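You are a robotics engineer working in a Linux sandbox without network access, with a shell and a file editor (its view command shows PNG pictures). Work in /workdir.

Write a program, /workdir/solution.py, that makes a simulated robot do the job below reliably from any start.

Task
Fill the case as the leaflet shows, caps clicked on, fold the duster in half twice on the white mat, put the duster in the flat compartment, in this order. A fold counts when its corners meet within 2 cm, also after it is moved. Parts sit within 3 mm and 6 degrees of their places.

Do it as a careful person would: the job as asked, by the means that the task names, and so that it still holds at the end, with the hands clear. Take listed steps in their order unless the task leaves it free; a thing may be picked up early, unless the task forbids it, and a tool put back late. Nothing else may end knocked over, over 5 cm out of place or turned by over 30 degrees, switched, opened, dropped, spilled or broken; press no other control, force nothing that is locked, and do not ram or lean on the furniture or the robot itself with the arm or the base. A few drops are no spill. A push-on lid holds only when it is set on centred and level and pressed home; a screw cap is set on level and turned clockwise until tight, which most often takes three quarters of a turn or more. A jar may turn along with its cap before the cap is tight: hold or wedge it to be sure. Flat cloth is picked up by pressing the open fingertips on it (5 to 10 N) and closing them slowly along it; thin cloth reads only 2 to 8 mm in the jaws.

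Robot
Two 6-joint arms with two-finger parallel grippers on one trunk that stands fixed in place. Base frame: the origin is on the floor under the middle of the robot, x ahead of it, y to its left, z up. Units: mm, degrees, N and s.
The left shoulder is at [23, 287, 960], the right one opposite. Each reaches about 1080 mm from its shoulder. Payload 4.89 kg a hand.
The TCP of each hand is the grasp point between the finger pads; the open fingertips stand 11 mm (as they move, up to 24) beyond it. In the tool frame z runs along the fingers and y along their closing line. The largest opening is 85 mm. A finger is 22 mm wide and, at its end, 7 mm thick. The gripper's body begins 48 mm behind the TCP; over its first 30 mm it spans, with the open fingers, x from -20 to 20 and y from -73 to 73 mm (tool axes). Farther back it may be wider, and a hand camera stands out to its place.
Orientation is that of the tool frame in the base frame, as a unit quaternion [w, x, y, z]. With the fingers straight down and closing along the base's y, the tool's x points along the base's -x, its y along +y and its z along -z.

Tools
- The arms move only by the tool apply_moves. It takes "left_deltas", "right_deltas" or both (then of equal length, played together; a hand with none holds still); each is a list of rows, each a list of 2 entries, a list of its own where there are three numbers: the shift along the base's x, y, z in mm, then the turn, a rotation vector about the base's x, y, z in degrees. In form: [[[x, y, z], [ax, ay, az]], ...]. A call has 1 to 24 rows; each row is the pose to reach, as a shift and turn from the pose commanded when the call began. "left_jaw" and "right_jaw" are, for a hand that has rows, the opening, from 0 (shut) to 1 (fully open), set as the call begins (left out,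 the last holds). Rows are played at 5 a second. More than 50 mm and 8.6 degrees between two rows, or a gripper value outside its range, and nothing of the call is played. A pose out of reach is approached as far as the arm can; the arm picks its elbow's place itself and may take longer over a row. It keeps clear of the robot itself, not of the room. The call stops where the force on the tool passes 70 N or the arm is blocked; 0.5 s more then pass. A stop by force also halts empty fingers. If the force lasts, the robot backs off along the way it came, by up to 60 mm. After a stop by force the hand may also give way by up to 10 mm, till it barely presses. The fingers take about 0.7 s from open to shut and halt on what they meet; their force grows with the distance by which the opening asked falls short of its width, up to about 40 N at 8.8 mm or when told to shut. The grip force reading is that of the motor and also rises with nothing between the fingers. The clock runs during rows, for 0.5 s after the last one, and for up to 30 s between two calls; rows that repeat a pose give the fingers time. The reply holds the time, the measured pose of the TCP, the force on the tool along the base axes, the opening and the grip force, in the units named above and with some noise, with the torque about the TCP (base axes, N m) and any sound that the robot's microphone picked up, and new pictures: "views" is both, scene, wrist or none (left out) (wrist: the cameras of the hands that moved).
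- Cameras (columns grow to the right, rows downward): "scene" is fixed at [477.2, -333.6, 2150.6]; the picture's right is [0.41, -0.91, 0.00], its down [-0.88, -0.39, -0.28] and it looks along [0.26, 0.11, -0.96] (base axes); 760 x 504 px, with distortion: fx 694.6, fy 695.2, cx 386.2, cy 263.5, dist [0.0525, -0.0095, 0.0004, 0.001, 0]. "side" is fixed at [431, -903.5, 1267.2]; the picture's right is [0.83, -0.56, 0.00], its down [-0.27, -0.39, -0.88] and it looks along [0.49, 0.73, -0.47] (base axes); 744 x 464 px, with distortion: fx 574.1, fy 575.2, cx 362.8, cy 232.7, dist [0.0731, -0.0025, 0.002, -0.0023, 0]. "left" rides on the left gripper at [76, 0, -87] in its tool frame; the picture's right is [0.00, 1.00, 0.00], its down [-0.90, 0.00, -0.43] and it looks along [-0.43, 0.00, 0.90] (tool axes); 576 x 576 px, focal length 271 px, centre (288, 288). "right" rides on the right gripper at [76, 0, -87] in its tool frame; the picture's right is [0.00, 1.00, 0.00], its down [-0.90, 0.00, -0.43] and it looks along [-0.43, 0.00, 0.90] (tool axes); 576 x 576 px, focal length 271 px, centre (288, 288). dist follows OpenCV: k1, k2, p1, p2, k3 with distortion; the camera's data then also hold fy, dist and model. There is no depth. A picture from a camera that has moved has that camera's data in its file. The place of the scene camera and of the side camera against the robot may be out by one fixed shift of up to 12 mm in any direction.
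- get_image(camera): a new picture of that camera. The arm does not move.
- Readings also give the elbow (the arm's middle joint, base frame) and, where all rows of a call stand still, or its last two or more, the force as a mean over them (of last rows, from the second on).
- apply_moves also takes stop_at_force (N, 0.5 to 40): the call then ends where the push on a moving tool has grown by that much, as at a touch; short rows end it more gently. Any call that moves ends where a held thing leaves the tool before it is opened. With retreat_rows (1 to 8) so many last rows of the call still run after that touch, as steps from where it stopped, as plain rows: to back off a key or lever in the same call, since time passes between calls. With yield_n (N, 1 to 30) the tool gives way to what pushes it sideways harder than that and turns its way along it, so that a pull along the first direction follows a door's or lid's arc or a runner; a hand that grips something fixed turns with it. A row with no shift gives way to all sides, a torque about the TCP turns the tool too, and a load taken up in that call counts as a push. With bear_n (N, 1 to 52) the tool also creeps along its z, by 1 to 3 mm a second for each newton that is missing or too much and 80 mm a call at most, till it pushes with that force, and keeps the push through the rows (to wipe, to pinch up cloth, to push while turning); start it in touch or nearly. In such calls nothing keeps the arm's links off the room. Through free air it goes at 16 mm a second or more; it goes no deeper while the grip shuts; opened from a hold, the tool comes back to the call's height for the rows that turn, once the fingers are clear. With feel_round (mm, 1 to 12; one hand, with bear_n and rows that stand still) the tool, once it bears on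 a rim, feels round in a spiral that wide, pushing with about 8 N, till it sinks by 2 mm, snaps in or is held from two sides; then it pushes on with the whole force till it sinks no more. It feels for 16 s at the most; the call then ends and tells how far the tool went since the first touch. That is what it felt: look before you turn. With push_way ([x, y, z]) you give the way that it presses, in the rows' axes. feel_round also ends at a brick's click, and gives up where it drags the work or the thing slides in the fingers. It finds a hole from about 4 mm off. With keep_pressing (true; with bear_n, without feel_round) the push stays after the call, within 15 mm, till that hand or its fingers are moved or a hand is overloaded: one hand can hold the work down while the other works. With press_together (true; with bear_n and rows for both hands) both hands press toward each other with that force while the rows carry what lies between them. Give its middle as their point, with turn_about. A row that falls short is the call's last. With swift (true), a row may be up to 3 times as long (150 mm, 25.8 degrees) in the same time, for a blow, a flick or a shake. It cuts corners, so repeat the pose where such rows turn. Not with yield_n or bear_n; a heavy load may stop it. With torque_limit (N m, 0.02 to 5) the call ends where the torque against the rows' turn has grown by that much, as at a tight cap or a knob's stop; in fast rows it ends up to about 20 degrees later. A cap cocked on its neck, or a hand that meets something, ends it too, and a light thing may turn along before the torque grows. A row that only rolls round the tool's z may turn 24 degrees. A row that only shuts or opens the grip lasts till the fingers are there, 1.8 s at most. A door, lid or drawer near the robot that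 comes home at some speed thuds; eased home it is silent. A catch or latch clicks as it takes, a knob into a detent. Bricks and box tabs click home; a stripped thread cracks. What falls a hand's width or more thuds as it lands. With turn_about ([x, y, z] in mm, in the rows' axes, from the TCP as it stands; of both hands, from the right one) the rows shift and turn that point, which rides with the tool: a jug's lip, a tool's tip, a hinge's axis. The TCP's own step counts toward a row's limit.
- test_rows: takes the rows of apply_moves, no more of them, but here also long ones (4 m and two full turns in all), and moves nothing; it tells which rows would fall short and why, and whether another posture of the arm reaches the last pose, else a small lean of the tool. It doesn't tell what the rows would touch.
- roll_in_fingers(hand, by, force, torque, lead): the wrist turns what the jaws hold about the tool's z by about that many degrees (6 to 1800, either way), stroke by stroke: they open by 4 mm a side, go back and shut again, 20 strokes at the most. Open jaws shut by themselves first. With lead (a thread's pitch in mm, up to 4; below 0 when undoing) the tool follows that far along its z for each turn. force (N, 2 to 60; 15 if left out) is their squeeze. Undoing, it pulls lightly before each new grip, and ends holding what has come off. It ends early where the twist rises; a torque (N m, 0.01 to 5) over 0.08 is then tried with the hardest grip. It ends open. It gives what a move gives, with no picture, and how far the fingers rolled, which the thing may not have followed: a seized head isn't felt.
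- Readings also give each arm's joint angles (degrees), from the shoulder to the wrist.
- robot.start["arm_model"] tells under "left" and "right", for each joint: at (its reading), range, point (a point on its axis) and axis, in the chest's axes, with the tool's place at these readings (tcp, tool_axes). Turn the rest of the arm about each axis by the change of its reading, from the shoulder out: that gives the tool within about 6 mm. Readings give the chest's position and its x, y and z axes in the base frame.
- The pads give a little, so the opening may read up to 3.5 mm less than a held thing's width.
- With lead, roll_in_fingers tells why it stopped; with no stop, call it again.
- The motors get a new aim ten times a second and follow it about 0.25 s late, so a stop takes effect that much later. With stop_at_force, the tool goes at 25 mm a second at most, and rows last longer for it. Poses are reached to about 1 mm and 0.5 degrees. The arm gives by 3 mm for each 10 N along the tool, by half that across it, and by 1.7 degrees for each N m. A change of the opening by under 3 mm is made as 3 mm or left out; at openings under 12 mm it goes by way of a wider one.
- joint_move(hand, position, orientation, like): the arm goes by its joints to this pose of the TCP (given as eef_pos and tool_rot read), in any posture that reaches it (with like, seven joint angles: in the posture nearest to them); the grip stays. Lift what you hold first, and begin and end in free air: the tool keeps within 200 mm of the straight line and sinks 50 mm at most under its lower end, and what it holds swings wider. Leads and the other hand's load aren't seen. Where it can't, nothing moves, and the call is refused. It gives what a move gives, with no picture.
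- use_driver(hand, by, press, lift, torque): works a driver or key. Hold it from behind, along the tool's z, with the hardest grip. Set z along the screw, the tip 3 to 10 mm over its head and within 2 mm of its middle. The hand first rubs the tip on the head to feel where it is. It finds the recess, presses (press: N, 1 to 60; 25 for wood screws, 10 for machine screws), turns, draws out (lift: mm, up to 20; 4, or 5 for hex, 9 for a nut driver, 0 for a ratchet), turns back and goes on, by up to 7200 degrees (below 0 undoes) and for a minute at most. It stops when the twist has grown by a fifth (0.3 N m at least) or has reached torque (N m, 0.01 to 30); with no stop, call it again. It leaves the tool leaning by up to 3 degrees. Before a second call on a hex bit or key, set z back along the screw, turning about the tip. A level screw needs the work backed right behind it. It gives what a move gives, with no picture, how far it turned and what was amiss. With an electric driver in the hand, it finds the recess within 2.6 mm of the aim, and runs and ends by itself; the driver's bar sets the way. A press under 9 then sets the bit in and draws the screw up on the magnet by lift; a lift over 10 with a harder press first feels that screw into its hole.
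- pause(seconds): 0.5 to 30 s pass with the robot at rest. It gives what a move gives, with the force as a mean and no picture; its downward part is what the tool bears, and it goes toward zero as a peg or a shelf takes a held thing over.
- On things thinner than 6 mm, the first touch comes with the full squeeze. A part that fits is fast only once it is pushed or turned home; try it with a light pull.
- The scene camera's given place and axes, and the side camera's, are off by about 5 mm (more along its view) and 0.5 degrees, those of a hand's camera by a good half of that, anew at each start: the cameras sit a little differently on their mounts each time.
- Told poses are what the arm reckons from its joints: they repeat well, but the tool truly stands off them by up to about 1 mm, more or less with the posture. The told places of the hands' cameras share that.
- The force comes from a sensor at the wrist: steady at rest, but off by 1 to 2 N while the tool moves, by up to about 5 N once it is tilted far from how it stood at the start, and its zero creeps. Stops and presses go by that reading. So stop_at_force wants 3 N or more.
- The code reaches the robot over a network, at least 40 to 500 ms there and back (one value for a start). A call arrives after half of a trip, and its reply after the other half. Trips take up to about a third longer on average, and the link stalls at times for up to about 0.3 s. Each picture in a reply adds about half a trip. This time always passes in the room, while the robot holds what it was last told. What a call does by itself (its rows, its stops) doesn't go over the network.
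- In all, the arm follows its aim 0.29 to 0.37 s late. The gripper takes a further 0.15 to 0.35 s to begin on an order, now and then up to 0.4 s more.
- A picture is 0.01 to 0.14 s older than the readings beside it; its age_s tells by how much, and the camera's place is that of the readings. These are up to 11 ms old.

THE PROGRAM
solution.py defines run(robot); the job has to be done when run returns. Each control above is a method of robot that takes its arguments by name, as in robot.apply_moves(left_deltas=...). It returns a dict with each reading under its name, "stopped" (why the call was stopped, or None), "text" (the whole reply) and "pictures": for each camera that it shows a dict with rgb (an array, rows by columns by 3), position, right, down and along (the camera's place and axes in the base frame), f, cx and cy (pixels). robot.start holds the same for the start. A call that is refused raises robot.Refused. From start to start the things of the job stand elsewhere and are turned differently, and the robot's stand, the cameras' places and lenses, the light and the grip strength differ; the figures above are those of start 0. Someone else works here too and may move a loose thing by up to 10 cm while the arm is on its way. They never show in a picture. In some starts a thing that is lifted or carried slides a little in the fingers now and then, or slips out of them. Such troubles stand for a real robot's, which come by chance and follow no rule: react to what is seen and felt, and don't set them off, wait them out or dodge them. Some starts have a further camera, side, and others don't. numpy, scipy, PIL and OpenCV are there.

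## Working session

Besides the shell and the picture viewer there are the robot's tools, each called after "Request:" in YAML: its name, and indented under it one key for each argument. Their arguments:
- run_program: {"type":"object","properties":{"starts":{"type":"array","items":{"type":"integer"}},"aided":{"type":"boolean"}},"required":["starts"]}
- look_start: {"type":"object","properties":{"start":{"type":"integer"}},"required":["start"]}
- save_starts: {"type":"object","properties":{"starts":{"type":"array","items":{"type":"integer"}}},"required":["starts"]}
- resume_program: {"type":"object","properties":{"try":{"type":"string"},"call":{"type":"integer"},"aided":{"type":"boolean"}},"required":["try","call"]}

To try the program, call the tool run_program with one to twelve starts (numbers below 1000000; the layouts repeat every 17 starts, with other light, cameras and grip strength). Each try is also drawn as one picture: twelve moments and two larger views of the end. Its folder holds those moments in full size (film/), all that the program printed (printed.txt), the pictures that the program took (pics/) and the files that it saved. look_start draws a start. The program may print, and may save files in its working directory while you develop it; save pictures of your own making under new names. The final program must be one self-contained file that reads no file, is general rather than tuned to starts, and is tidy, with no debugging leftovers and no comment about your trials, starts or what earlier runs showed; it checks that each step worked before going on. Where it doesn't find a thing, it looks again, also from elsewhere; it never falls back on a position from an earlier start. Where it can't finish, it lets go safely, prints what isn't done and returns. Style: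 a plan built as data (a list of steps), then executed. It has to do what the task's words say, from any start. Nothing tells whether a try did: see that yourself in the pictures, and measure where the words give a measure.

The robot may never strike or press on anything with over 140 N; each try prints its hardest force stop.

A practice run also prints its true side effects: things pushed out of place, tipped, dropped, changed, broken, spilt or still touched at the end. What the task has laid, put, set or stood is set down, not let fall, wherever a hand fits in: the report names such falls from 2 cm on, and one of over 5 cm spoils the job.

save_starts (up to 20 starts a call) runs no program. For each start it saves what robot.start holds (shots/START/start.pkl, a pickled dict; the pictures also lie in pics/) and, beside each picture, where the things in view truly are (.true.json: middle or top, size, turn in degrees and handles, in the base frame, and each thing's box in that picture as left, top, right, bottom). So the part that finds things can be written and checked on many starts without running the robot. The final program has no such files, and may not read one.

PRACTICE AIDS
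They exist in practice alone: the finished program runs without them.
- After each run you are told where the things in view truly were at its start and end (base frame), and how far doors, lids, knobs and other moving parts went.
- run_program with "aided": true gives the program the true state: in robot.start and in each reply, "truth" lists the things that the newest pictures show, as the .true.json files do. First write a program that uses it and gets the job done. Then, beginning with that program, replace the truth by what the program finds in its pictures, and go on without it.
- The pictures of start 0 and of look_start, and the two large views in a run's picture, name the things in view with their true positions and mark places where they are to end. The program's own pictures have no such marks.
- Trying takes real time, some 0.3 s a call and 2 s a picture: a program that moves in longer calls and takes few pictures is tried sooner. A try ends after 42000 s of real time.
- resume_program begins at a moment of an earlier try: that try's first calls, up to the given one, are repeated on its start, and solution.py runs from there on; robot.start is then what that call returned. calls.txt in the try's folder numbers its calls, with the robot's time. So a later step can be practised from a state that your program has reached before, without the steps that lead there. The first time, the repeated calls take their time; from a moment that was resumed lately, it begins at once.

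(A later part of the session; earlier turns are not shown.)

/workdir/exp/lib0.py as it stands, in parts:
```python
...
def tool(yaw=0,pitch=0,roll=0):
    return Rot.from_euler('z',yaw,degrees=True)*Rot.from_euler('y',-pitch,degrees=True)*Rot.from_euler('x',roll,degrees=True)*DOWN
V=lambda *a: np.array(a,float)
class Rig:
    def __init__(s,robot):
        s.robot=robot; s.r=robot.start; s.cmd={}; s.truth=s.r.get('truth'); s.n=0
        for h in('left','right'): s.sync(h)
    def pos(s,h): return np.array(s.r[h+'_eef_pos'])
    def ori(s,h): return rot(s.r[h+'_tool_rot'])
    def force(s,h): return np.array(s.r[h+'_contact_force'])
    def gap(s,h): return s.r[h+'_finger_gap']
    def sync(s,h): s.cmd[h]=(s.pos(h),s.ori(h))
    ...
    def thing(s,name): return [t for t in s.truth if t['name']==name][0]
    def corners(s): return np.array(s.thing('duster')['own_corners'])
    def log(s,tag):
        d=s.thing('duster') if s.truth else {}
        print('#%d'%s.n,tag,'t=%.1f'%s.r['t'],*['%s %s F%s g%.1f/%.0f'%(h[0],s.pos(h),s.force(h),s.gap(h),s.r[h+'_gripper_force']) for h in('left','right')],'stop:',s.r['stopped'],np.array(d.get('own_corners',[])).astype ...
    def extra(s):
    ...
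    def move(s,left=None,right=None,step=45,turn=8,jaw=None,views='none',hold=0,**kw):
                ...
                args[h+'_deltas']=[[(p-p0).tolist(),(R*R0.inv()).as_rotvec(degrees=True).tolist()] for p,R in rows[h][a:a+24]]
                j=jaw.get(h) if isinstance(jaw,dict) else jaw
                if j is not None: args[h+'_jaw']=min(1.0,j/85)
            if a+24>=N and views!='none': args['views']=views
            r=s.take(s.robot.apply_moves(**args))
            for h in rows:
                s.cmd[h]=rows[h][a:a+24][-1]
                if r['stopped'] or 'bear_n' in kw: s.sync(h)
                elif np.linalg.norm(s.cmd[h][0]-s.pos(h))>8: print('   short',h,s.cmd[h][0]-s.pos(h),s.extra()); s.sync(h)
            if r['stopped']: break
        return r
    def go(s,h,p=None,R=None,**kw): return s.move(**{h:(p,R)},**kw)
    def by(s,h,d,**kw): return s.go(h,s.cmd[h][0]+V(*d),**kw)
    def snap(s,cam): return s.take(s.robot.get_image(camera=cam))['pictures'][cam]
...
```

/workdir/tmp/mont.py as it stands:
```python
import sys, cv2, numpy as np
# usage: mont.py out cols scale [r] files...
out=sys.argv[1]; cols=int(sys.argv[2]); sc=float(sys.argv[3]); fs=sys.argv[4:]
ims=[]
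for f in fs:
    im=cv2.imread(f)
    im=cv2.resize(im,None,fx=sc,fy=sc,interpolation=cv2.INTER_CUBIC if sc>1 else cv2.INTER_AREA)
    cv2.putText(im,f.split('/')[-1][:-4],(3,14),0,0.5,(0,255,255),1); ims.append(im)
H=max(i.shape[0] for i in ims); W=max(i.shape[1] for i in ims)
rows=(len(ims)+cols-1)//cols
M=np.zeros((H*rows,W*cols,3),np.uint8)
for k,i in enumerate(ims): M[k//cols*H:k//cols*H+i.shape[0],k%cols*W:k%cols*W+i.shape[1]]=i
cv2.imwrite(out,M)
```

Request:
run_program:
  starts: [2,4,7,12]
  aided: true

```text
start 2: the program ran to its end; ended at 25 s after 10 calls; force stops 0; side effects: none; picture: runs/004_start2/film.png
truly, at the start (base frame, mm): eyepiece case middle [764.0, -46.0, 752.0], turned -93.0 degrees; red eyepiece middle [867.0, -246.0, 771.0], turned 109.0 degrees; yellow eyepiece middle [614.0, -194.0, 771.0], turned 170.0 degrees; blue eyepiece middle [718.0, -220.0, 771.0], turned -8.0 degrees; brass extender tube middle [647.0, -425.0, 779.0], turned 129.0 degrees; lens fluid bottle middle [716.0, -460.0, 780.0], turned -49.0 degrees; orange dust blower middle [795.0, -255.0, 791.0], turned 131.0 degrees; white eye cap middle [867.0, -346.0, 747.0], turned 74.0 degrees; white eye cap middle [803.0, -464.0, 747.0], turned -20.0 degrees; white eye cap middle [957.0, -351.0, 747.0], turned -157.0 degrees; green tube cap middle [676.0, -324.0, 747.0], turned 45.0 degrees; teal bottle cap middle [584.0, -329.0, 747.0], turned 177.0 degrees; duster middle [703.0, 275.0, 757.0], its own corners [[680.0, 369.0, 743.0], [696.0, 294.0, 742.0], [772.0, 164.0, 743.0], [765.0, 194.0, 743.0]], 22% lying open; white mat top [740.0, 250.0, 742.0], turned -90.0 degrees; flat compartment top [698.0, -43.0, 745.0], turned -93.0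 degrees
truly, at the end (base frame, mm): eyepiece case middle [764.0, -46.0, 752.0], turned -93.0 degrees; red eyepiece middle [867.0, -246.0, 771.0], turned 109.0 degrees; yellow eyepiece middle [614.0, -194.0, 771.0], turned 170.0 degrees; blue eyepiece middle [718.0, -220.0, 771.0], turned -8.0 degrees; brass extender tube middle [647.0, -425.0, 779.0], turned 129.0 degrees; lens fluid bottle middle [716.0, -460.0, 780.0], turned -49.0 degrees; orange dust blower middle [795.0, -255.0, 791.0], turned 131.0 degrees; white eye cap middle [867.0, -346.0, 747.0], turned 74.0 degrees; white eye cap middle [803.0, -464.0, 747.0], turned -20.0 degrees; white eye cap middle [957.0, -351.0, 747.0], turned -157.0 degrees; green tube cap middle [676.0, -324.0, 747.0], turned 45.0 degrees; teal bottle cap middle [584.0, -329.0, 747.0], turned 177.0 degrees; duster middle [705.0, 276.0, 756.0], its own corners [[679.0, 369.0, 743.0], [696.0, 294.0, 742.0], [773.0, 164.0, 743.0], [778.0, 205.0, 743.0]], 23% lying open; white mat top [740.0, 250.0, 742.0], turned -90.0 degrees; flat compartment top [698.0, -43.0, 745.0], turned -93.0 degrees
#1 above real 10 t=3.6 l [765.6 174.2 839.7] F[ 0.5 -0.1  0.6] g40.4/0 r [ 710.1 -170.5  930.2] F[-0.2 -0.4  0.7] g40.4/0 stop: None [[680, 369, 743], [696, 294, 742], [772, 164, 743], [765, 194, 743]] 0.22
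#2 low real 15 t=5.1 l [765.7 174.4 771.8] F[ 0.1 -0.8  0.7] g40.4/0 r [ 710.1 -170.4  930. ] F[ 0.3 -0.5  0.8] g40.4/0 stop: None [[680, 369, 743], [696, 294, 742], [773, 164, 743], [766, 194, 743]] 0.22
#3 touch real 26 t=6.5 l [765.6 174.6 766.3] F[-0.4  0.3  2.8] g40.4/0 r [ 710.  -170.4  930.1] F[0.1 0.  0.7] g40.4/0 stop: stopped in row 3 (left hand): the force on the tool changed by as much as was asked; the commanded pose now lies on the row's line, as far along as the tool got [[680, 369, 743], [696, 294, 742], [773, 164, 743], [767, 194, 743]] 0.22
#4 pinch real 41 t=8.4 l [765.4 174.3 767.7] F[-0.9 -0.8  5.9] g0.0/29 r [ 709.9 -170.4  930.2] F[ 0.6 -0.3  0.6] g40.4/0 stop: None [[679, 369, 743], [696, 294, 742], [773, 164, 743], [778, 205, 743]] 0.23
#5 lift real 55 t=12.0 l [ 739.9  250.1 1177.5] F[0.5 0.4 0.3] g0.0/30 r [ 710.1 -170.4  930.1] F[0.3 0.1 1.1] g40.4/0 stop: None [[679, 369, 743], [696, 294, 742], [773, 164, 743], [778, 205, 743]] 0.23
#8 turned real 68 t=15.8 l [ 740.1  250.1 1177.7] F[ 0.2 -0.1  0.9] g0.0/29 r [ 710.  -170.4  930.1] F[0.  0.1 0.7] g40.4/0 stop: None [[679, 369, 743], [696, 294, 742], [773, 164, 743], [778, 205, 743]] 0.23
#9 laid real 80 t=20.7 l [739.9 450.5 787.9] F[ 0.2 -0.3  0.2] g0.0/30 r [ 710.1 -170.2  930.2] F[-0.2  0.1  1. ] g40.4/0 stop: None [[679, 369, 743], [696, 294, 742], [773, 164, 743], [778, 205, 743]] 0.23
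#10 end real 90 t=24.3 l [740.  450.5 788.2] F[ 0.  -1.2  1. ] g0.0/30 r [689.7 189.7 949.6] F[ 0.3  0.  -0.1] g40.4/0 stop: None [[679, 369, 743], [696, 294, 742], [773, 164, 743], [778, 205, 743]] 0.23

start 4: the program ran to its end; ended at 27 s after 10 calls; force stops 0; side effects: none; picture: runs/004_start4/film.png
truly, at the start (base frame, mm): eyepiece case middle [683.0, 6.0, 752.0], turned -91.0 degrees; red eyepiece middle [608.0, -429.0, 771.0], turned 73.0 degrees; yellow eyepiece middle [544.0, -337.0, 771.0], turned 20.0 degrees; blue eyepiece middle [618.0, -162.0, 771.0], turned -23.0 degrees; brass extender tube middle [890.0, -304.0, 779.0], turned 130.0 degrees; lens fluid bottle middle [679.0, -214.0, 780.0], turned 76.0 degrees; orange dust blower middle [770.0, -325.0, 791.0], turned 72.0 degrees; white eye cap middle [552.0, -190.0, 747.0], turned 102.0 degrees; white eye cap middle [813.0, -161.0, 747.0], turned -95.0 degrees; white eye cap middle [884.0, -148.0, 747.0], turned -156.0 degrees; green tube cap middle [685.0, -361.0, 747.0], turned -29.0 degrees; teal bottle cap middle [779.0, -265.0, 747.0], turned -32.0 degrees; duster middle [671.0, 314.0, 757.0], its own corners [[641.0, 393.0, 743.0], [691.0, 347.0, 749.0], [740.0, 206.0, 743.0], [632.0, 275.0, 742.0]], 21% lying open; white mat top [690.0, 300.0, 742.0], turned -90.0 degrees; flat compartment top [617.0, 6.0, 745.0], turned -91.0 degrees
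truly, at the end (base frame, mm): eyepiece case middle [683.0, 6.0, 752.0], turned -91.0 degrees; red eyepiece middle [608.0, -429.0, 771.0], turned 73.0 degrees; yellow eyepiece middle [544.0, -337.0, 771.0], turned 20.0 degrees; blue eyepiece middle [618.0, -162.0, 771.0], turned -23.0 degrees; brass extender tube middle [890.0, -304.0, 779.0], turned 130.0 degrees; lens fluid bottle middle [679.0, -214.0, 780.0], turned 76.0 degrees; orange dust blower middle [770.0, -325.0, 791.0], turned 72.0 degrees; white eye cap middle [552.0, -190.0, 747.0], turned 102.0 degrees; white eye cap middle [813.0, -161.0, 747.0], turned -95.0 degrees; white eye cap middle [884.0, -148.0, 747.0], turned -156.0 degrees; green tube cap middle [685.0, -361.0, 747.0], turned -29.0 degrees; teal bottle cap middle [779.0, -265.0, 747.0], turned -32.0 degrees; duster middle [674.0, 313.0, 756.0], its own corners [[641.0, 393.0, 743.0], [691.0, 347.0, 749.0], [741.0, 205.0, 743.0], [632.0, 261.0, 743.0]], 20% lying open; white mat top [690.0, 300.0, 742.0], turned -90.0 degrees; flat compartment top [617.0, 6.0, 745.0], turned -91.0 degrees; eyepiece leaflet middle [1035.0, 103.0, 873.0], turned -91.0 degrees
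#1 above real 10 t=3.5 l [733.3 216.1 839.5] F[0.8 0.2 0.6] g40.0/0 r [ 660.2 -119.8  930.4] F[-0.2  0.9 -1.1] g40.0/0 stop: None [[641, 393, 743], [691, 347, 749], [740, 206, 743], [632, 275, 742]] 0.21
#2 low real 16 t=5.4 l [733.2 216.3 771.6] F[-0.1 -0.2  1.1] g40.0/0 r [ 660.  -119.9  930.3] F[-0.5  1.1 -0.8] g40.0/0 stop: None [[641, 393, 743], [691, 347, 749], [740, 205, 743], [632, 275, 742]] 0.21
#3 touch real 27 t=7.0 l [733.8 216.4 766.6] F[ 0.  -0.1  1.3] g40.3/1 r [ 660.1 -119.9  930.2] F[-0.1  1.5 -0.8] g40.0/0 stop: stopped in row 3 (left hand): the force on the tool changed by as much as was asked; the commanded pose now lies on the row's line, as far along as the tool got [[641, 393, 743], [691, 347, 749], [740, 205, 743], [633, 268, 743]] 0.2
#4 pinch real 46 t=9.6 l [733.5 215.7 768. ] F[-0.9  0.   4.9] g0.0/22 r [ 659.9 -119.9  930.3] F[-0.2  0.9 -0.9] g40.0/0 stop: None [[641, 393, 743], [691, 347, 749], [741, 205, 742], [632, 261, 743]] 0.2
#5 lift real 61 t=13.4 l [ 689.6  300.7 1177.4] F[-0.2 -0.6  0.9] g0.0/23 r [ 660.1 -119.8  930.2] F[-0.2  1.3 -0.8] g40.0/0 stop: None [[641, 393, 743], [691, 347, 749], [741, 205, 743], [632, 261, 743]] 0.2
#8 turned real 75 t=17.7 l [ 689.7  300.5 1177.5] F[ 0.6  0.1 -0.1] g0.0/23 r [ 660.1 -119.9  930.2] F[ 0.   1.5 -0.5] g40.0/0 stop: None [[641, 393, 743], [691, 347, 749], [741, 205, 743], [632, 261, 743]] 0.2
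#9 laid real 85 t=23.1 l [689.6 500.7 787.7] F[0.  0.  0.4] g0.0/23 r [ 660.1 -119.7  930.3] F[ 0.2  0.5 -0.9] g40.0/0 stop: None [[641, 393, 743], [691, 347, 749], [741, 205, 743], [632, 261, 743]] 0.2
#10 end real 95 t=26.8 l [689.7 500.8 787.5] F[-0.1  0.1 -0.2] g0.0/22 r [639.7 240.6 949.7] F[ 0.6 -0.5 -0.3] g40.0/0 stop: None [[641, 393, 743], [691, 347, 749], [741, 205, 743], [632, 261, 743]] 0.2

start 7: the program ran to its end; ended at 23 s after 10 calls; force stops 0; side effects: none; picture: runs/004_start7/film.png
truly, at the start (base frame, mm): eyepiece case middle [709.0, -2.0, 752.0], turned -93.0 degrees; red eyepiece middle [578.0, -431.0, 771.0], turned -46.0 degrees; yellow eyepiece middle [900.0, -232.0, 771.0], turned -87.0 degrees; blue eyepiece middle [811.0, -212.0, 771.0], turned 148.0 degrees; brass extender tube middle [688.0, -175.0, 779.0], turned 11.0 degrees; lens fluid bottle middle [812.0, -154.0, 780.0], turned -113.0 degrees; orange dust blower middle [907.0, -316.0, 791.0], turned 166.0 degrees; white eye cap middle [583.0, -185.0, 747.0], turned 90.0 degrees; white eye cap middle [777.0, -416.0, 747.0], turned -135.0 degrees; white eye cap middle [788.0, -336.0, 747.0], turned -101.0 degrees; green tube cap middle [595.0, -265.0, 747.0], turned 113.0 degrees; teal bottle cap middle [718.0, -356.0, 747.0], turned -63.0 degrees; duster middle [613.0, 290.0, 762.0], its own corners [[596.0, 371.0, 743.0], [623.0, 298.0, 742.0], [664.0, 176.0, 743.0], [575.0, 270.0, 742.0]], 20% lying open; white mat top [690.0, 300.0, 742.0], turned -90.0 degrees; flat compartment top [643.0, 2.0, 745.0], turned -93.0 degrees
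truly, at the end (base frame, mm): eyepiece case middle [709.0, -2.0, 752.0], turned -93.0 degrees; red eyepiece middle [578.0, -431.0, 771.0], turned -46.0 degrees; yellow eyepiece middle [900.0, -232.0, 771.0], turned -87.0 degrees; blue eyepiece middle [811.0, -212.0, 771.0], turned 148.0 degrees; brass extender tube middle [688.0, -175.0, 779.0], turned 11.0 degrees; lens fluid bottle middle [812.0, -154.0, 780.0], turned -113.0 degrees; orange dust blower middle [907.0, -316.0, 791.0], turned 166.0 degrees; white eye cap middle [583.0, -185.0, 747.0], turned 90.0 degrees; white eye cap middle [777.0, -416.0, 747.0], turned -135.0 degrees; white eye cap middle [788.0, -336.0, 747.0], turned -101.0 degrees; green tube cap middle [595.0, -265.0, 747.0], turned 113.0 degrees; teal bottle cap middle [718.0, -356.0, 747.0], turned -63.0 degrees; duster middle [614.0, 290.0, 761.0], its own corners [[596.0, 371.0, 743.0], [622.0, 298.0, 742.0], [673.0, 179.0, 743.0], [575.0, 270.0, 742.0]], 20% lying open; white mat top [690.0, 300.0, 742.0], turned -90.0 degrees; flat compartment top [643.0, 2.0, 745.0], turned -93.0 degrees
#1 above real 8 t=3.4 l [658.4 186.9 840.2] F[0.  0.2 0.5] g40.1/0 r [ 660.  -119.9  930.2] F[-0.1 -0.6 -0.5] g40.1/0 stop: None [[596, 371, 743], [623, 298, 742], [664, 176, 743], [575, 270, 742]] 0.2
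#2 low real 13 t=4.7 l [658.6 186.9 772.4] F[-0.1 -0.1  0.4] g40.1/0 r [ 660.1 -119.8  930.1] F[-0.3 -0.9 -0.7] g40.1/0 stop: None [[596, 371, 743], [623, 298, 742], [665, 176, 743], [575, 270, 742]] 0.2
#3 touch real 22 t=6.0 l [658.8 187.  765.1] F[-0.3  0.4  2.6] g40.1/0 r [ 660.2 -119.8  930. ] F[-0.4 -0.9 -1.1] g40.1/0 stop: stopped in row 3 (left hand): the force on the tool changed by as much as was asked; the commanded pose now lies on the row's line, as far along as the tool got [[596, 371, 743], [623, 298, 742], [666, 175, 743], [575, 270, 742]] 0.2
#4 pinch real 38 t=8.2 l [658.6 187.  766.3] F[-1.   0.3  5.2] g0.0/30 r [ 660.1 -119.8  930.1] F[-0.5 -0.8 -0.9] g40.1/0 stop: None [[596, 371, 743], [622, 298, 742], [671, 177, 742], [575, 270, 742]] 0.2
#5 lift real 49 t=11.6 l [ 690.6  300.3 1178. ] F[ 0.2 -0.1  0. ] g0.0/30 r [ 660.2 -119.8  930. ] F[-0.4 -0.6 -1. ] g40.1/0 stop: None [[596, 371, 743], [622, 298, 742], [673, 179, 743], [575, 270, 742]] 0.2
#8 turned real 61 t=15.1 l [ 690.5  300.1 1177.9] F[-0.6 -0.1 -0.1] g0.0/31 r [ 660.2 -119.8  930. ] F[-0.4 -0.7 -1.1] g40.1/0 stop: None [[596, 371, 743], [622, 298, 742], [673, 179, 743], [575, 270, 742]] 0.2
#9 laid real 72 t=19.8 l [690.3 500.4 788. ] F[ 0.2 -0.1 -0.3] g0.0/30 r [ 660.2 -119.6  930.1] F[-0.3 -0.9 -0.5] g40.1/0 stop: None [[596, 371, 743], [622, 298, 742], [673, 179, 743], [575, 270, 742]] 0.2
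#10 end real 83 t=23.2 l [690.4 500.  788.3] F[-0.2 -0.2  0. ] g0.0/30 r [640.  240.1 949.7] F[-0.1 -0.3  0.5] g40.1/0 stop: None [[596, 371, 743], [622, 298, 742], [673, 179, 743], [575, 270, 742]] 0.2

start 12: the program ran to its end; ended at 25 s after 10 calls; force stops 0; side effects: none; picture: runs/004_start12/film.png
truly, at the start (base frame, mm): eyepiece case middle [762.0, -102.0, 752.0], turned -85.0 degrees; red eyepiece middle [840.0, -448.0, 771.0], turned 157.0 degrees; yellow eyepiece middle [567.0, -281.0, 771.0], turned 28.0 degrees; blue eyepiece middle [722.0, -274.0, 771.0], turned 61.0 degrees; brass extender tube middle [777.0, -487.0, 779.0], turned -3.0 degrees; lens fluid bottle middle [683.0, -446.0, 780.0], turned -77.0 degrees; orange dust blower middle [895.0, -335.0, 791.0], turned -117.0 degrees; white eye cap middle [635.0, -319.0, 747.0], turned -146.0 degrees; white eye cap middle [756.0, -368.0, 747.0], turned 163.0 degrees; white eye cap middle [573.0, -426.0, 747.0], turned 131.0 degrees; green tube cap middle [818.0, -336.0, 747.0], turned -91.0 degrees; teal bottle cap middle [855.0, -254.0, 747.0], turned -77.0 degrees; duster middle [732.0, 207.0, 758.0], its own corners [[680.0, 276.0, 743.0], [731.0, 199.0, 743.0], [830.0, 124.0, 743.0], [707.0, 160.0, 742.0]], 20% lying open; white mat top [740.0, 200.0, 742.0], turned -90.0 degrees; flat compartment top [696.0, -108.0, 745.0], turned -85.0 degrees
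truly, at the end (base frame, mm): eyepiece case middle [762.0, -102.0, 752.0], turned -85.0 degrees; red eyepiece middle [840.0, -448.0, 771.0], turned 157.0 degrees; yellow eyepiece middle [567.0, -281.0, 771.0], turned 28.0 degrees; blue eyepiece middle [722.0, -274.0, 771.0], turned 61.0 degrees; brass extender tube middle [777.0, -487.0, 779.0], turned -3.0 degrees; lens fluid bottle middle [683.0, -446.0, 780.0], turned -77.0 degrees; orange dust blower middle [895.0, -335.0, 791.0], turned -117.0 degrees; white eye cap middle [635.0, -319.0, 747.0], turned -146.0 degrees; white eye cap middle [756.0, -368.0, 747.0], turned 163.0 degrees; white eye cap middle [573.0, -426.0, 747.0], turned 131.0 degrees; green tube cap middle [818.0, -336.0, 747.0], turned -91.0 degrees; teal bottle cap middle [855.0, -254.0, 747.0], turned -77.0 degrees; duster middle [734.0, 208.0, 756.0], its own corners [[680.0, 276.0, 743.0], [731.0, 199.0, 743.0], [830.0, 125.0, 743.0], [708.0, 156.0, 743.0]], 20% lying open; white mat top [740.0, 200.0, 742.0], turned -90.0 degrees; flat compartment top [696.0, -108.0, 745.0], turned -85.0 degrees; eyepiece leaflet middle [1095.0, 14.0, 873.0], turned -84.0 degrees
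#1 above real 19 t=3.4 l [821.  132.  840.3] F[ 0.4 -0.3  0.3] g40.0/0 r [ 710.4 -219.7  930.5] F[ 0.4 -1.  -2.1] g40.3/0 stop: None [[680, 276, 743], [731, 199, 743], [830, 124, 743], [707, 160, 742]] 0.2
#2 low real 27 t=5.2 l [820.9 132.1 771.2] F[ 0.1 -0.1  0.5] g40.0/0 r [ 710.4 -220.1  929.6] F[ 0.7  0.1 -2. ] g40.3/0 stop: None [[680, 276, 743], [731, 199, 743], [830, 125, 743], [707, 160, 743]] 0.2
#3 touch real 36 t=6.7 l [821.2 131.7 766.2] F[ 0.2 -0.1  1.2] g40.3/0 r [ 710.1 -220.1  929.6] F[ 0.4 -0.3 -2. ] g40.3/0 stop: stopped in row 3 (left hand): the force on the tool changed by as much as was asked; the commanded pose now lies on the row's line, as far along as the tool got [[680, 276, 743], [731, 199, 743], [830, 125, 743], [707, 159, 743]] 0.2
#4 pinch real 54 t=9.0 l [820.8 131.1 767.1] F[-0.3 -2.4  5.6] g0.0/28 r [ 710.  -220.2  929.8] F[ 0.2  0.  -1.9] g40.3/0 stop: None [[680, 276, 743], [731, 199, 743], [830, 125, 743], [708, 156, 743]] 0.2
#5 lift real 69 t=12.6 l [ 740.2  200.7 1177. ] F[-0.1 -0.4  0.4] g0.0/28 r [ 710.1 -220.1  929.6] F[ 0.1  0.3 -2.1] g40.3/0 stop: None [[680, 276, 743], [731, 199, 743], [830, 125, 743], [708, 156, 743]] 0.2
#8 turned real 90 t=16.3 l [ 740.3  200.7 1177.2] F[ 0.3  0.  -0.4] g0.0/28 r [ 710.1 -220.1  929.7] F[ 0.   0.  -2.1] g40.3/0 stop: None [[680, 276, 743], [731, 199, 743], [830, 125, 743], [708, 156, 743]] 0.2
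#9 laid real 99 t=21.3 l [740.1 401.  786.5] F[ 0.3  0.3 -0.1] g0.0/28 r [ 710.1 -219.9  929.7] F[ 0.   0.6 -2.3] g40.3/0 stop: None [[680, 276, 743], [731, 199, 743], [830, 125, 743], [708, 156, 743]] 0.2
#10 end real 110 t=24.8 l [740.1 400.8 786.8] F[ 0.5 -0.3  0.2] g0.0/28 r [689.6 140.2 949.8] F[-0.3 -0.6 -1.1] g40.3/0 stop: None [[680, 276, 743], [731, 199, 743], [830, 125, 743], [708, 156, 743]] 0.2
```

```bash
cd /workdir; ls -l --time-style=full-iso runs/*/printed.txt | tail -4
```

```text
-rw-r--r-- 1 agent agent  1808 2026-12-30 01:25:30.587731834 +0000 runs/004_start12/printed.txt
-rw-r--r-- 1 agent agent  1803 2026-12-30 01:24:19.671729242 +0000 runs/004_start2/printed.txt
-rw-r--r-- 1 agent agent  1803 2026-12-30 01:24:24.459729417 +0000 runs/004_start4/printed.txt
-rw-r--r-- 1 agent agent  1803 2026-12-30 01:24:15.719729098 +0000 runs/004_start7/printed.txt
```

```bash
cd /workdir/runs
ls 004_start2/pics | grep png | tr '\n' ' '; python3 ../tmp/mont.py ../tmp/a.png 4 0.7 $(for s in 2 4 7 12; do ls 004_start$s/pics/*left.png | sed -n 2,3p; done)
```

```text
000_left.png 000_right.png 000_scene.png 000_side.png 001_left.png 001_right.png 005_left.png 006_left.png 008_right.png 009_left.png 010_right.png 013_right.png 013_scene.png 
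```

View /workdir/tmp/a.png

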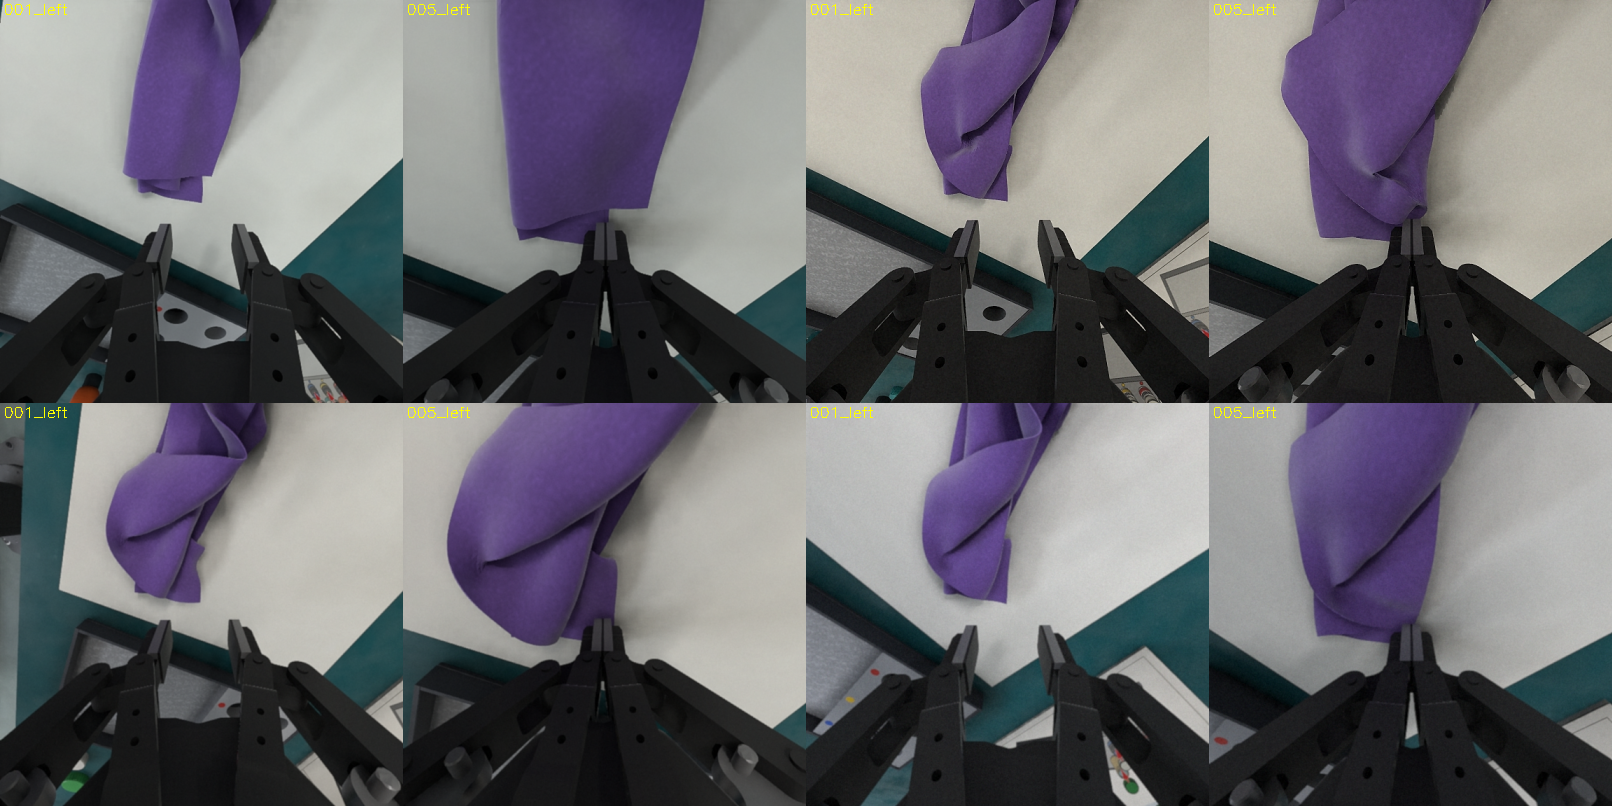

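```bash
cd /workdir; python3 - <<'E'
s=open('exp/lib0.py').read()
s=s.replace("        print('#%d'%s.n,tag,","        P('#%d'%s.n,tag,'real %.0f'%(time.time()-T0),").replace(",d.get('lies_open'),flush=True)",",d.get('lies_open'))").replace("'stop:',s.r['stopped'],","'STOP' if s.r['stopped'] else '',").replace("print('   short'","P('   short'")
s=s.replace("class Rig:","T0=time.time()\ndef P(*a):\n    with open('log.txt','a') as f: print(*a,file=f)\nclass Rig:")
s+='''    def save(s,cam,name):
        p=s.r['pictures'].get(cam) if cam in s.r.get('pictures',{}) else s.snap(cam)
        cv2.imwrite('%s.png'%name,p['rgb'][:,:,::-1])
    def pinch(s,h,p,R,gap=45,f=7,z=766,slow=0):
        s.go(h,[p[0],p[1],max(z+60,s.cmd[h][0][2]-200)],R,jaw=gap)
        s.go(h,[p[0],p[1],z+4])
        s.go(h,bear_n=f,hold=3); s.log('bear')
        if slow:
            for j in np.linspace(gap,0,slow+1)[1:-1]: s.go(h,jaw=j,bear_n=f)
        s.go(h,jaw=0,bear_n=f,hold=2,views='wrist'); s.log('pinch')
'''
open('exp/lib0.py','w').write(s)
E
cat > exp/e3.py <<'E'
def near_yaw(y,ref=0):
    return (y-ref+90)%180-90+ref
def run(robot):
    g=Rig(robot)
    d=g.thing('duster'); c=np.array(d['centre']); m=np.array(g.thing('white mat')['top'])
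    C=g.corners(); k=C[2]; Q=np.array(d['corners']); e=Q[np.argsort(Q[:,1])[:2]].mean(0)
    u=(c-e)[:2]; u/=np.linalg.norm(u); yaw=np.degrees(np.arctan2(u[1],u[0]))
    p=(e[:2]+k[:2])/2+u*18
    g.go('right',[m[0]-150,m[1]-380,1130],tool(70,55),jaw=85)
    g.pinch('left',p,tool(yaw-180),gap=55,z=764)
    g.go('left',[m[0],m[1],1160],tool(-90),step=45,hold=3); g.log('lift')
    g.save('right','h1')
    g.go('left',None,tool(0)); g.save('right','h2'); g.log('turned')
    low=g.corners()[:,2].min(); L=1160-low
    g.move(left=[([m[0],m[1]-150,745+L],None),([m[0],m[1]-150+L,790],None)],step=35); g.log('laid')
    g.go('left',jaw=50); g.by('left',[0,0,80])
    g.go('left',[m[0]-50,m[1],1000],tool(0)); g.save('left','l1'); g.log('end')
E
cat exp/lib0.py exp/e3.py > solution.py
```

```text
(no output)
```

Request:
run_program:
  starts: [2,4,7]
  aided: true

```text
start 2: the program ran to its end; ended at 30 s after 14 calls; force stops 0; side effects: none; picture: runs/005_start2/film.png
truly, at the start (base frame, mm): eyepiece case middle [764.0, -46.0, 752.0], turned -93.0 degrees; red eyepiece middle [867.0, -246.0, 771.0], turned 109.0 degrees; yellow eyepiece middle [614.0, -194.0, 771.0], turned 170.0 degrees; blue eyepiece middle [718.0, -220.0, 771.0], turned -8.0 degrees; brass extender tube middle [647.0, -425.0, 779.0], turned 129.0 degrees; lens fluid bottle middle [716.0, -460.0, 780.0], turned -49.0 degrees; orange dust blower middle [795.0, -255.0, 791.0], turned 131.0 degrees; white eye cap middle [867.0, -346.0, 747.0], turned 74.0 degrees; white eye cap middle [803.0, -464.0, 747.0], turned -20.0 degrees; white eye cap middle [957.0, -351.0, 747.0], turned -157.0 degrees; green tube cap middle [676.0, -324.0, 747.0], turned 45.0 degrees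; teal bottle cap middle [584.0, -329.0, 747.0], turned 177.0 degrees; duster middle [703.0, 275.0, 757.0], its own corners [[680.0, 369.0, 743.0], [696.0, 294.0, 742.0], [772.0, 164.0, 743.0], [765.0, 194.0, 743.0]], 22% lying open; white mat top [740.0, 250.0, 742.0], turned -90.0 degrees; flat compartment top [698.0, -43.0, 745.0], turned -93.0 degrees
truly, at the end (base frame, mm): eyepiece case middle [764.0, -46.0, 752.0], turned -93.0 degrees; red eyepiece middle [867.0, -246.0, 771.0], turned 109.0 degrees; yellow eyepiece middle [614.0, -194.0, 771.0], turned 170.0 degrees; blue eyepiece middle [718.0, -220.0, 771.0], turned -8.0 degrees; brass extender tube middle [647.0, -425.0, 779.0], turned 129.0 degrees; lens fluid bottle middle [716.0, -460.0, 780.0], turned -49.0 degrees; orange dust blower middle [795.0, -255.0, 791.0], turned 131.0 degrees; white eye cap middle [867.0, -346.0, 747.0], turned 74.0 degrees; white eye cap middle [803.0, -464.0, 747.0], turned -20.0 degrees; white eye cap middle [957.0, -351.0, 747.0], turned -157.0 degrees; green tube cap middle [676.0, -324.0, 747.0], turned 45.0 degrees; teal bottle cap middle [584.0, -329.0, 747.0], turned 177.0 degrees; duster middle [707.0, 302.0, 751.0], its own corners [[714.0, 264.0, 743.0], [680.0, 122.0, 746.0], [705.0, 274.0, 743.0], [729.0, 485.0, 745.0]], 53% lying open; white mat top [740.0, 250.0, 742.0], turned -90.0 degrees; flat compartment top [698.0, -43.0, 745.0], turned -93.0 degrees

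start 4: the program ran to its end; ended at 31 s after 14 calls; force stops 0; side effects: none; picture: runs/005_start4/film.png
truly, at the start (base frame, mm): eyepiece case middle [683.0, 6.0, 752.0], turned -91.0 degrees; red eyepiece middle [608.0, -429.0, 771.0], turned 73.0 degrees; yellow eyepiece middle [544.0, -337.0, 771.0], turned 20.0 degrees; blue eyepiece middle [618.0, -162.0, 771.0], turned -23.0 degrees; brass extender tube middle [890.0, -304.0, 779.0], turned 130.0 degrees; lens fluid bottle middle [679.0, -214.0, 780.0], turned 76.0 degrees; orange dust blower middle [770.0, -325.0, 791.0], turned 72.0 degrees; white eye cap middle [552.0, -190.0, 747.0], turned 102.0 degrees; white eye cap middle [813.0, -161.0, 747.0], turned -95.0 degrees; white eye cap middle [884.0, -148.0, 747.0], turned -156.0 degrees; green tube cap middle [685.0, -361.0, 747.0], turned -29.0 degrees; teal bottle cap middle [779.0, -265.0, 747.0], turned -32.0 degrees; duster middle [671.0, 314.0, 757.0], its own corners [[641.0, 393.0, 743.0], [691.0, 347.0, 749.0], [740.0, 206.0, 743.0], [632.0, 275.0, 742.0]], 21% lying open; white mat top [690.0, 300.0, 742.0], turned -90.0 degrees; flat compartment top [617.0, 6.0, 745.0], turned -91.0 degrees
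truly, at the end (base frame, mm): eyepiece case middle [683.0, 6.0, 752.0], turned -91.0 degrees; red eyepiece middle [608.0, -429.0, 771.0], turned 73.0 degrees; yellow eyepiece middle [544.0, -337.0, 771.0], turned 20.0 degrees; blue eyepiece middle [618.0, -162.0, 771.0], turned -23.0 degrees; brass extender tube middle [890.0, -304.0, 779.0], turned 130.0 degrees; lens fluid bottle middle [679.0, -214.0, 780.0], turned 76.0 degrees; orange dust blower middle [770.0, -325.0, 791.0], turned 72.0 degrees; white eye cap middle [552.0, -190.0, 747.0], turned 102.0 degrees; white eye cap middle [813.0, -161.0, 747.0], turned -95.0 degrees; white eye cap middle [884.0, -148.0, 747.0], turned -156.0 degrees; green tube cap middle [685.0, -361.0, 747.0], turned -29.0 degrees; teal bottle cap middle [779.0, -265.0, 747.0], turned -32.0 degrees; duster middle [657.0, 318.0, 759.0], its own corners [[654.0, 180.0, 743.0], [666.0, 219.0, 759.0], [721.0, 341.0, 744.0], [649.0, 350.0, 749.0]], 28% lying open; white mat top [690.0, 300.0, 742.0], turned -90.0 degrees; flat compartment top [617.0, 6.0, 745.0], turned -91.0 degrees

start 7: the program ran to its end; ended at 27 s after 14 calls; force stops 0; side effects: none; picture: runs/005_start7/film.png
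truly, at the start (base frame, mm): eyepiece case middle [709.0, -2.0, 752.0], turned -93.0 degrees; red eyepiece middle [578.0, -431.0, 771.0], turned -46.0 degrees; yellow eyepiece middle [900.0, -232.0, 771.0], turned -87.0 degrees; blue eyepiece middle [811.0, -212.0, 771.0], turned 148.0 degrees; brass extender tube middle [688.0, -175.0, 779.0], turned 11.0 degrees; lens fluid bottle middle [812.0, -154.0, 780.0], turned -113.0 degrees; orange dust blower middle [907.0, -316.0, 791.0], turned 166.0 degrees; white eye cap middle [583.0, -185.0, 747.0], turned 90.0 degrees; white eye cap middle [777.0, -416.0, 747.0], turned -135.0 degrees; white eye cap middle [788.0, -336.0, 747.0], turned -101.0 degrees; green tube cap middle [595.0, -265.0, 747.0], turned 113.0 degrees; teal bottle cap middle [718.0, -356.0, 747.0], turned -63.0 degrees; duster middle [613.0, 290.0, 762.0], its own corners [[596.0, 371.0, 743.0], [623.0, 298.0, 742.0], [664.0, 176.0, 743.0], [575.0, 270.0, 742.0]], 20% lying open; white mat top [690.0, 300.0, 742.0], turned -90.0 degrees; flat compartment top [643.0, 2.0, 745.0], turned -93.0 degrees
truly, at the end (base frame, mm): eyepiece case middle [709.0, -2.0, 752.0], turned -93.0 degrees; red eyepiece middle [578.0, -431.0, 771.0], turned -46.0 degrees; yellow eyepiece middle [900.0, -232.0, 771.0], turned -87.0 degrees; blue eyepiece middle [811.0, -212.0, 771.0], turned 148.0 degrees; brass extender tube middle [688.0, -175.0, 779.0], turned 11.0 degrees; lens fluid bottle middle [812.0, -154.0, 780.0], turned -113.0 degrees; orange dust blower middle [907.0, -316.0, 791.0], turned 166.0 degrees; white eye cap middle [583.0, -185.0, 747.0], turned 90.0 degrees; white eye cap middle [777.0, -416.0, 747.0], turned -135.0 degrees; white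 eye cap middle [788.0, -336.0, 747.0], turned -101.0 degrees; green tube cap middle [595.0, -265.0, 747.0], turned 113.0 degrees; teal bottle cap middle [718.0, -356.0, 747.0], turned -63.0 degrees; duster middle [662.0, 316.0, 758.0], its own corners [[665.0, 185.0, 743.0], [675.0, 188.0, 744.0], [715.0, 338.0, 756.0], [688.0, 331.0, 744.0]], 30% lying open; white mat top [690.0, 300.0, 742.0], turned -90.0 degrees; flat compartment top [643.0, 2.0, 745.0], turned -93.0 degrees
```

```bash
cd /workdir/runs; ls 005_start2; cat 005*/log.txt | sed 's/ r \[.*\] g[0-9./]*//'; python3 ../tmp/mont.py ../tmp/a.png 4 0.7 $(for s in 2 4 7; do ls 005_start$s/pics/*left.png | sed -n 2p; ls 005_start$s/*.png | grep -v film; done)
```

```text
calls.txt
film
film.png
h1.png
h2.png
l1.png
log.txt
pics
printed.txt
solution.py
#4 bear real 21 t=9.1 l [750.8 177.2 765.1] F[ 0.1 -0.3  5.5] g55.6/1  [[680, 369, 743], [696, 294, 742], [773, 163, 743], [768, 195, 743]] 0.22
#5 pinch real 39 t=11.9 l [751.4 176.4 768.2] F[-0.9 -0.4  7. ] g0.8/40  [[679, 369, 743], [696, 294, 742], [773, 163, 743], [736, 198, 776]] 0.22
#6 lift real 57 t=15.4 l [ 739.   250.6 1156.7] F[-0.1 -0.5  0. ] g0.8/41  [[758, 239, 882], [691, 289, 787], [768, 275, 900], [765, 266, 1148]] 0.15
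#9 turned real 80 t=19.0 l [ 739.   250.6 1156.4] F[ 0.1 -0.8 -0.1] g0.8/41  [[749, 284, 881], [699, 201, 786], [704, 289, 903], [725, 277, 1146]] 0.15
#10 laid real 104 t=24.3 l [739.1 474.3 786.4] F[ 0.  -1.1  1. ] g0.8/40  [[714, 264, 743], [680, 122, 746], [705, 274, 743], [737, 483, 754]] 0.53
#14 end real 119 t=29.5 l [689.1 249.8 997.1] F[ 0.4 -0.6  0.9] g50.9/0  [[714, 264, 743], [680, 122, 746], [705, 274, 743], [729, 485, 745]] 0.53
#4 bear real 23 t=9.3 l [719.7 217.3 763.5] F[-0.9  0.7  7.9] g56.0/2  [[641, 393, 743], [691, 347, 749], [742, 203, 743], [632, 275, 743]] 0.21
#5 pinch real 43 t=11.9 l [719.7 217.4 768.3] F[ 0.5 -1.1  6.3] g1.9/30  [[641, 393, 743], [691, 347, 749], [741, 204, 743], [633, 268, 742]] 0.2
#6 lift real 70 t=15.5 l [ 689.4  299.9 1156.3] F[ 0.6 -0.1 -0.3] g1.9/30  [[649, 363, 879], [688, 339, 875], [667, 274, 1014], [679, 306, 1047]] 0.13
#9 turned real 102 t=19.6 l [ 689.2  299.8 1156. ] F[0.5 0.2 0.2] g1.9/30  [[652, 267, 876], [666, 303, 875], [716, 281, 1014], [686, 291, 1046]] 0.12
#10 laid real 130 t=24.6 l [689.9 435.  786.1] F[0.1 0.1 0.6] g1.9/30  [[654, 179, 743], [666, 221, 759], [721, 342, 743], [649, 350, 748]] 0.27
#14 end real 148 t=30.5 l [639.  299.7 996.2] F[ 0.3 -0.5  0.5] g50.4/0  [[654, 180, 743], [666, 219, 759], [721, 341, 744], [649, 350, 749]] 0.28
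#4 bear real 21 t=8.9 l [644.6 191.2 763.4] F[-0.9  1.5  7.7] g55.9/1  [[596, 371, 743], [623, 298, 742], [667, 174, 743], [575, 270, 743]] 0.2
#5 pinch real 34 t=11.1 l [645.7 191.2 767.9] F[2.  0.2 6.4] g1.7/37  [[596, 371, 743], [623, 298, 742], [667, 174, 743], [575, 264, 744]] 0.19
#6 lift real 53 t=14.5 l [ 688.2  300.5 1156.5] F[ 0.  -0.1 -0.5] g1.7/37  [[634, 357, 875], [657, 332, 886], [700, 271, 1012], [739, 301, 1031]] 0.14
#9 turned real 78 t=17.9 l [ 688.2  300.2 1156.1] F[ 0.1  0.3 -0.6] g1.7/38  [[661, 243, 873], [669, 274, 883], [716, 321, 1012], [683, 356, 1023]] 0.13
#10 laid real 105 t=22.4 l [688.3 437.4 786.4] F[-0.3  0.   0.2] g1.7/38  [[665, 185, 744], [675, 188, 744], [715, 338, 756], [689, 332, 745]] 0.29
#14 end real 121 t=26.8 l [638.4 300.  996.3] F[ 0.2  0.1 -0.2] g50.4/0  [[665, 185, 743], [675, 188, 744], [715, 338, 756], [688, 331, 744]] 0.3
```

View /workdir/tmp/a.png

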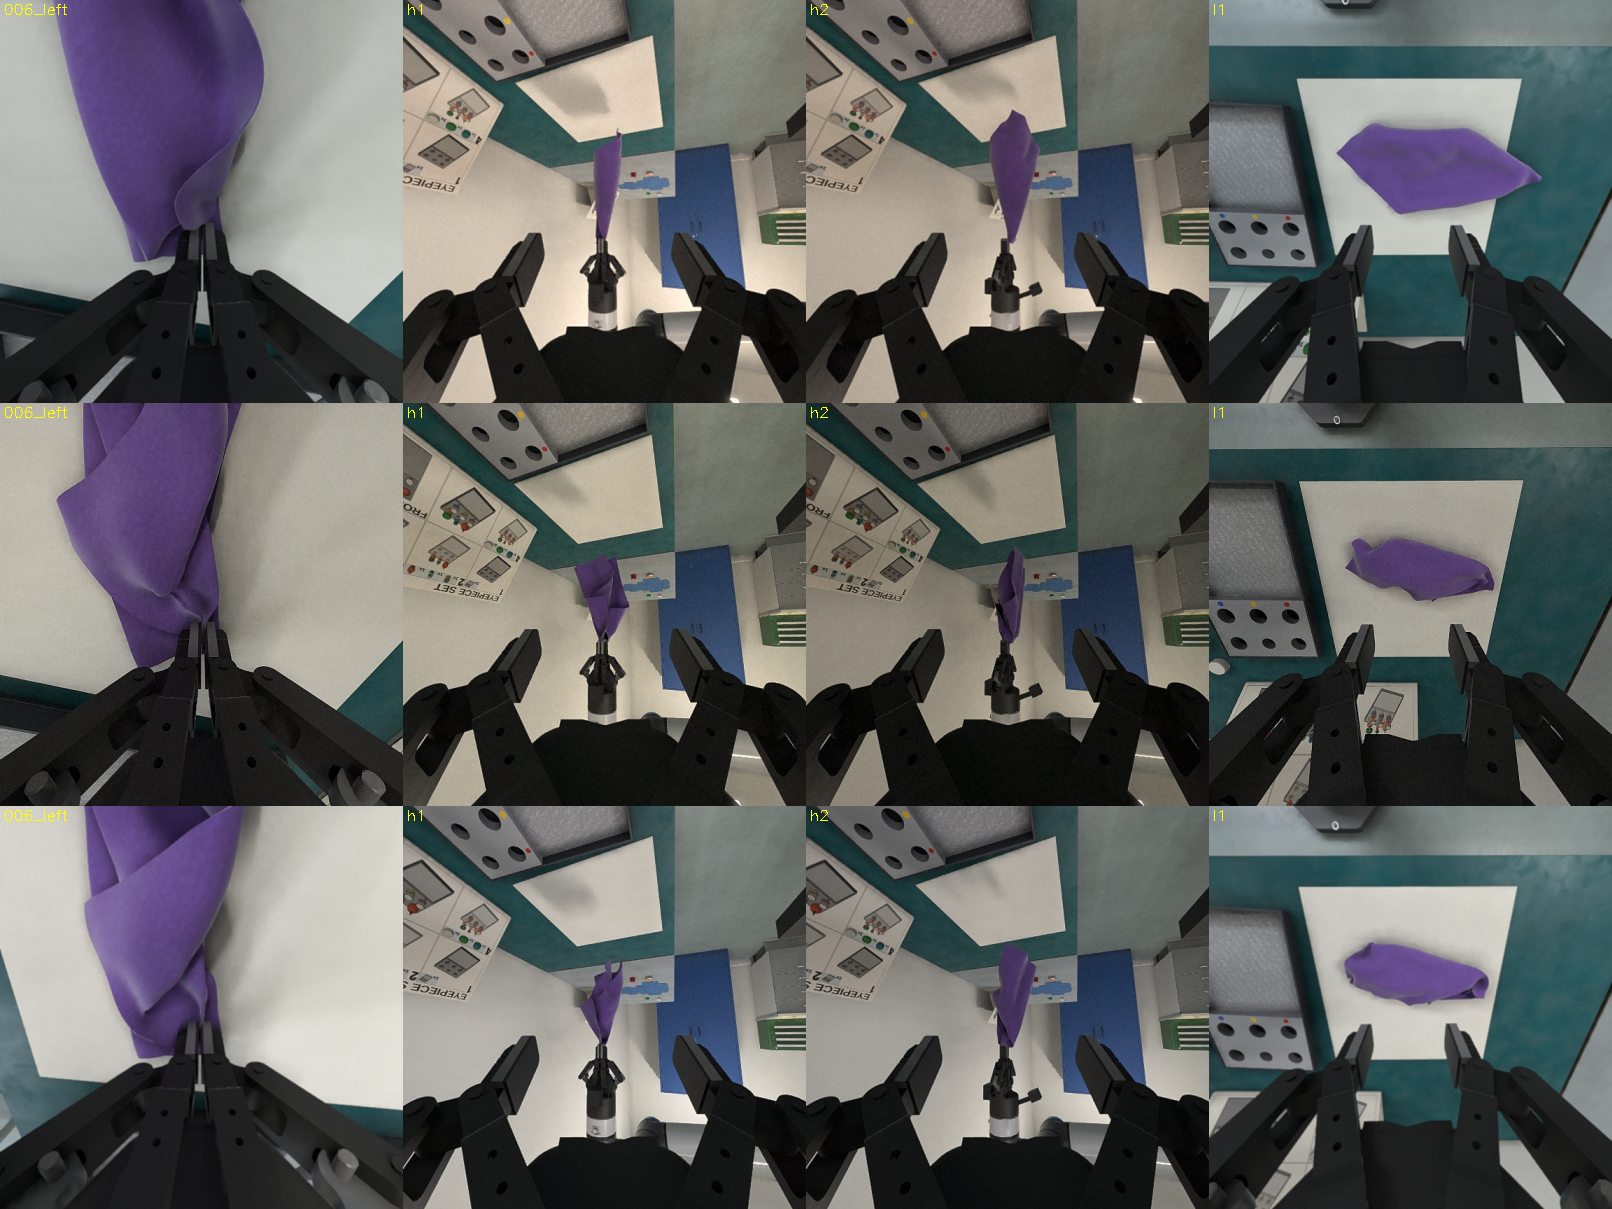

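```bash
cd /workdir; cat > exp/e4.py <<'E'
def run(robot):
    g=Rig(robot); h='left'
    for i,(ins,gap,f,slow,mode) in enumerate([(38,40,7,0,'across'),(38,40,7,6,'across'),(38,40,12,6,'across'),(25,40,7,6,'along'),(45,60,7,0,'across'),(22,22,7,0,'across')]):
        C=g.corners(); k=C[1]; u=(C[3]-k)[:2]; u/=np.linalg.norm(u); yaw=np.degrees(np.arctan2(u[1],u[0]))
        p=k[:2]+u*ins; P('TRY',i,ins,gap,f,slow,mode)
        R=tool(yaw-180 if mode=='across' else yaw-90)
        g.go(h,[p[0],p[1],790],R,jaw=gap)
        g.go(h,[p[0],p[1],768])
        g.go(h,bear_n=f,hold=3); g.log('bear')
        if slow:
            for j in np.linspace(gap,0,slow+1)[1:-1]: g.go(h,jaw=j,bear_n=f); g.log(' c')
        g.go(h,jaw=0,bear_n=f,hold=2); g.log('pinch')
        g.by(h,[0,0,25],views='wrist'); g.log('lift')
        g.go(h,[p[0],p[1]-8,772]); g.go(h,jaw=40); g.by(h,[0,0,40]); g.log('rel')
E
cat exp/lib0.py exp/e4.py > solution.py
```

```text
(no output)
```

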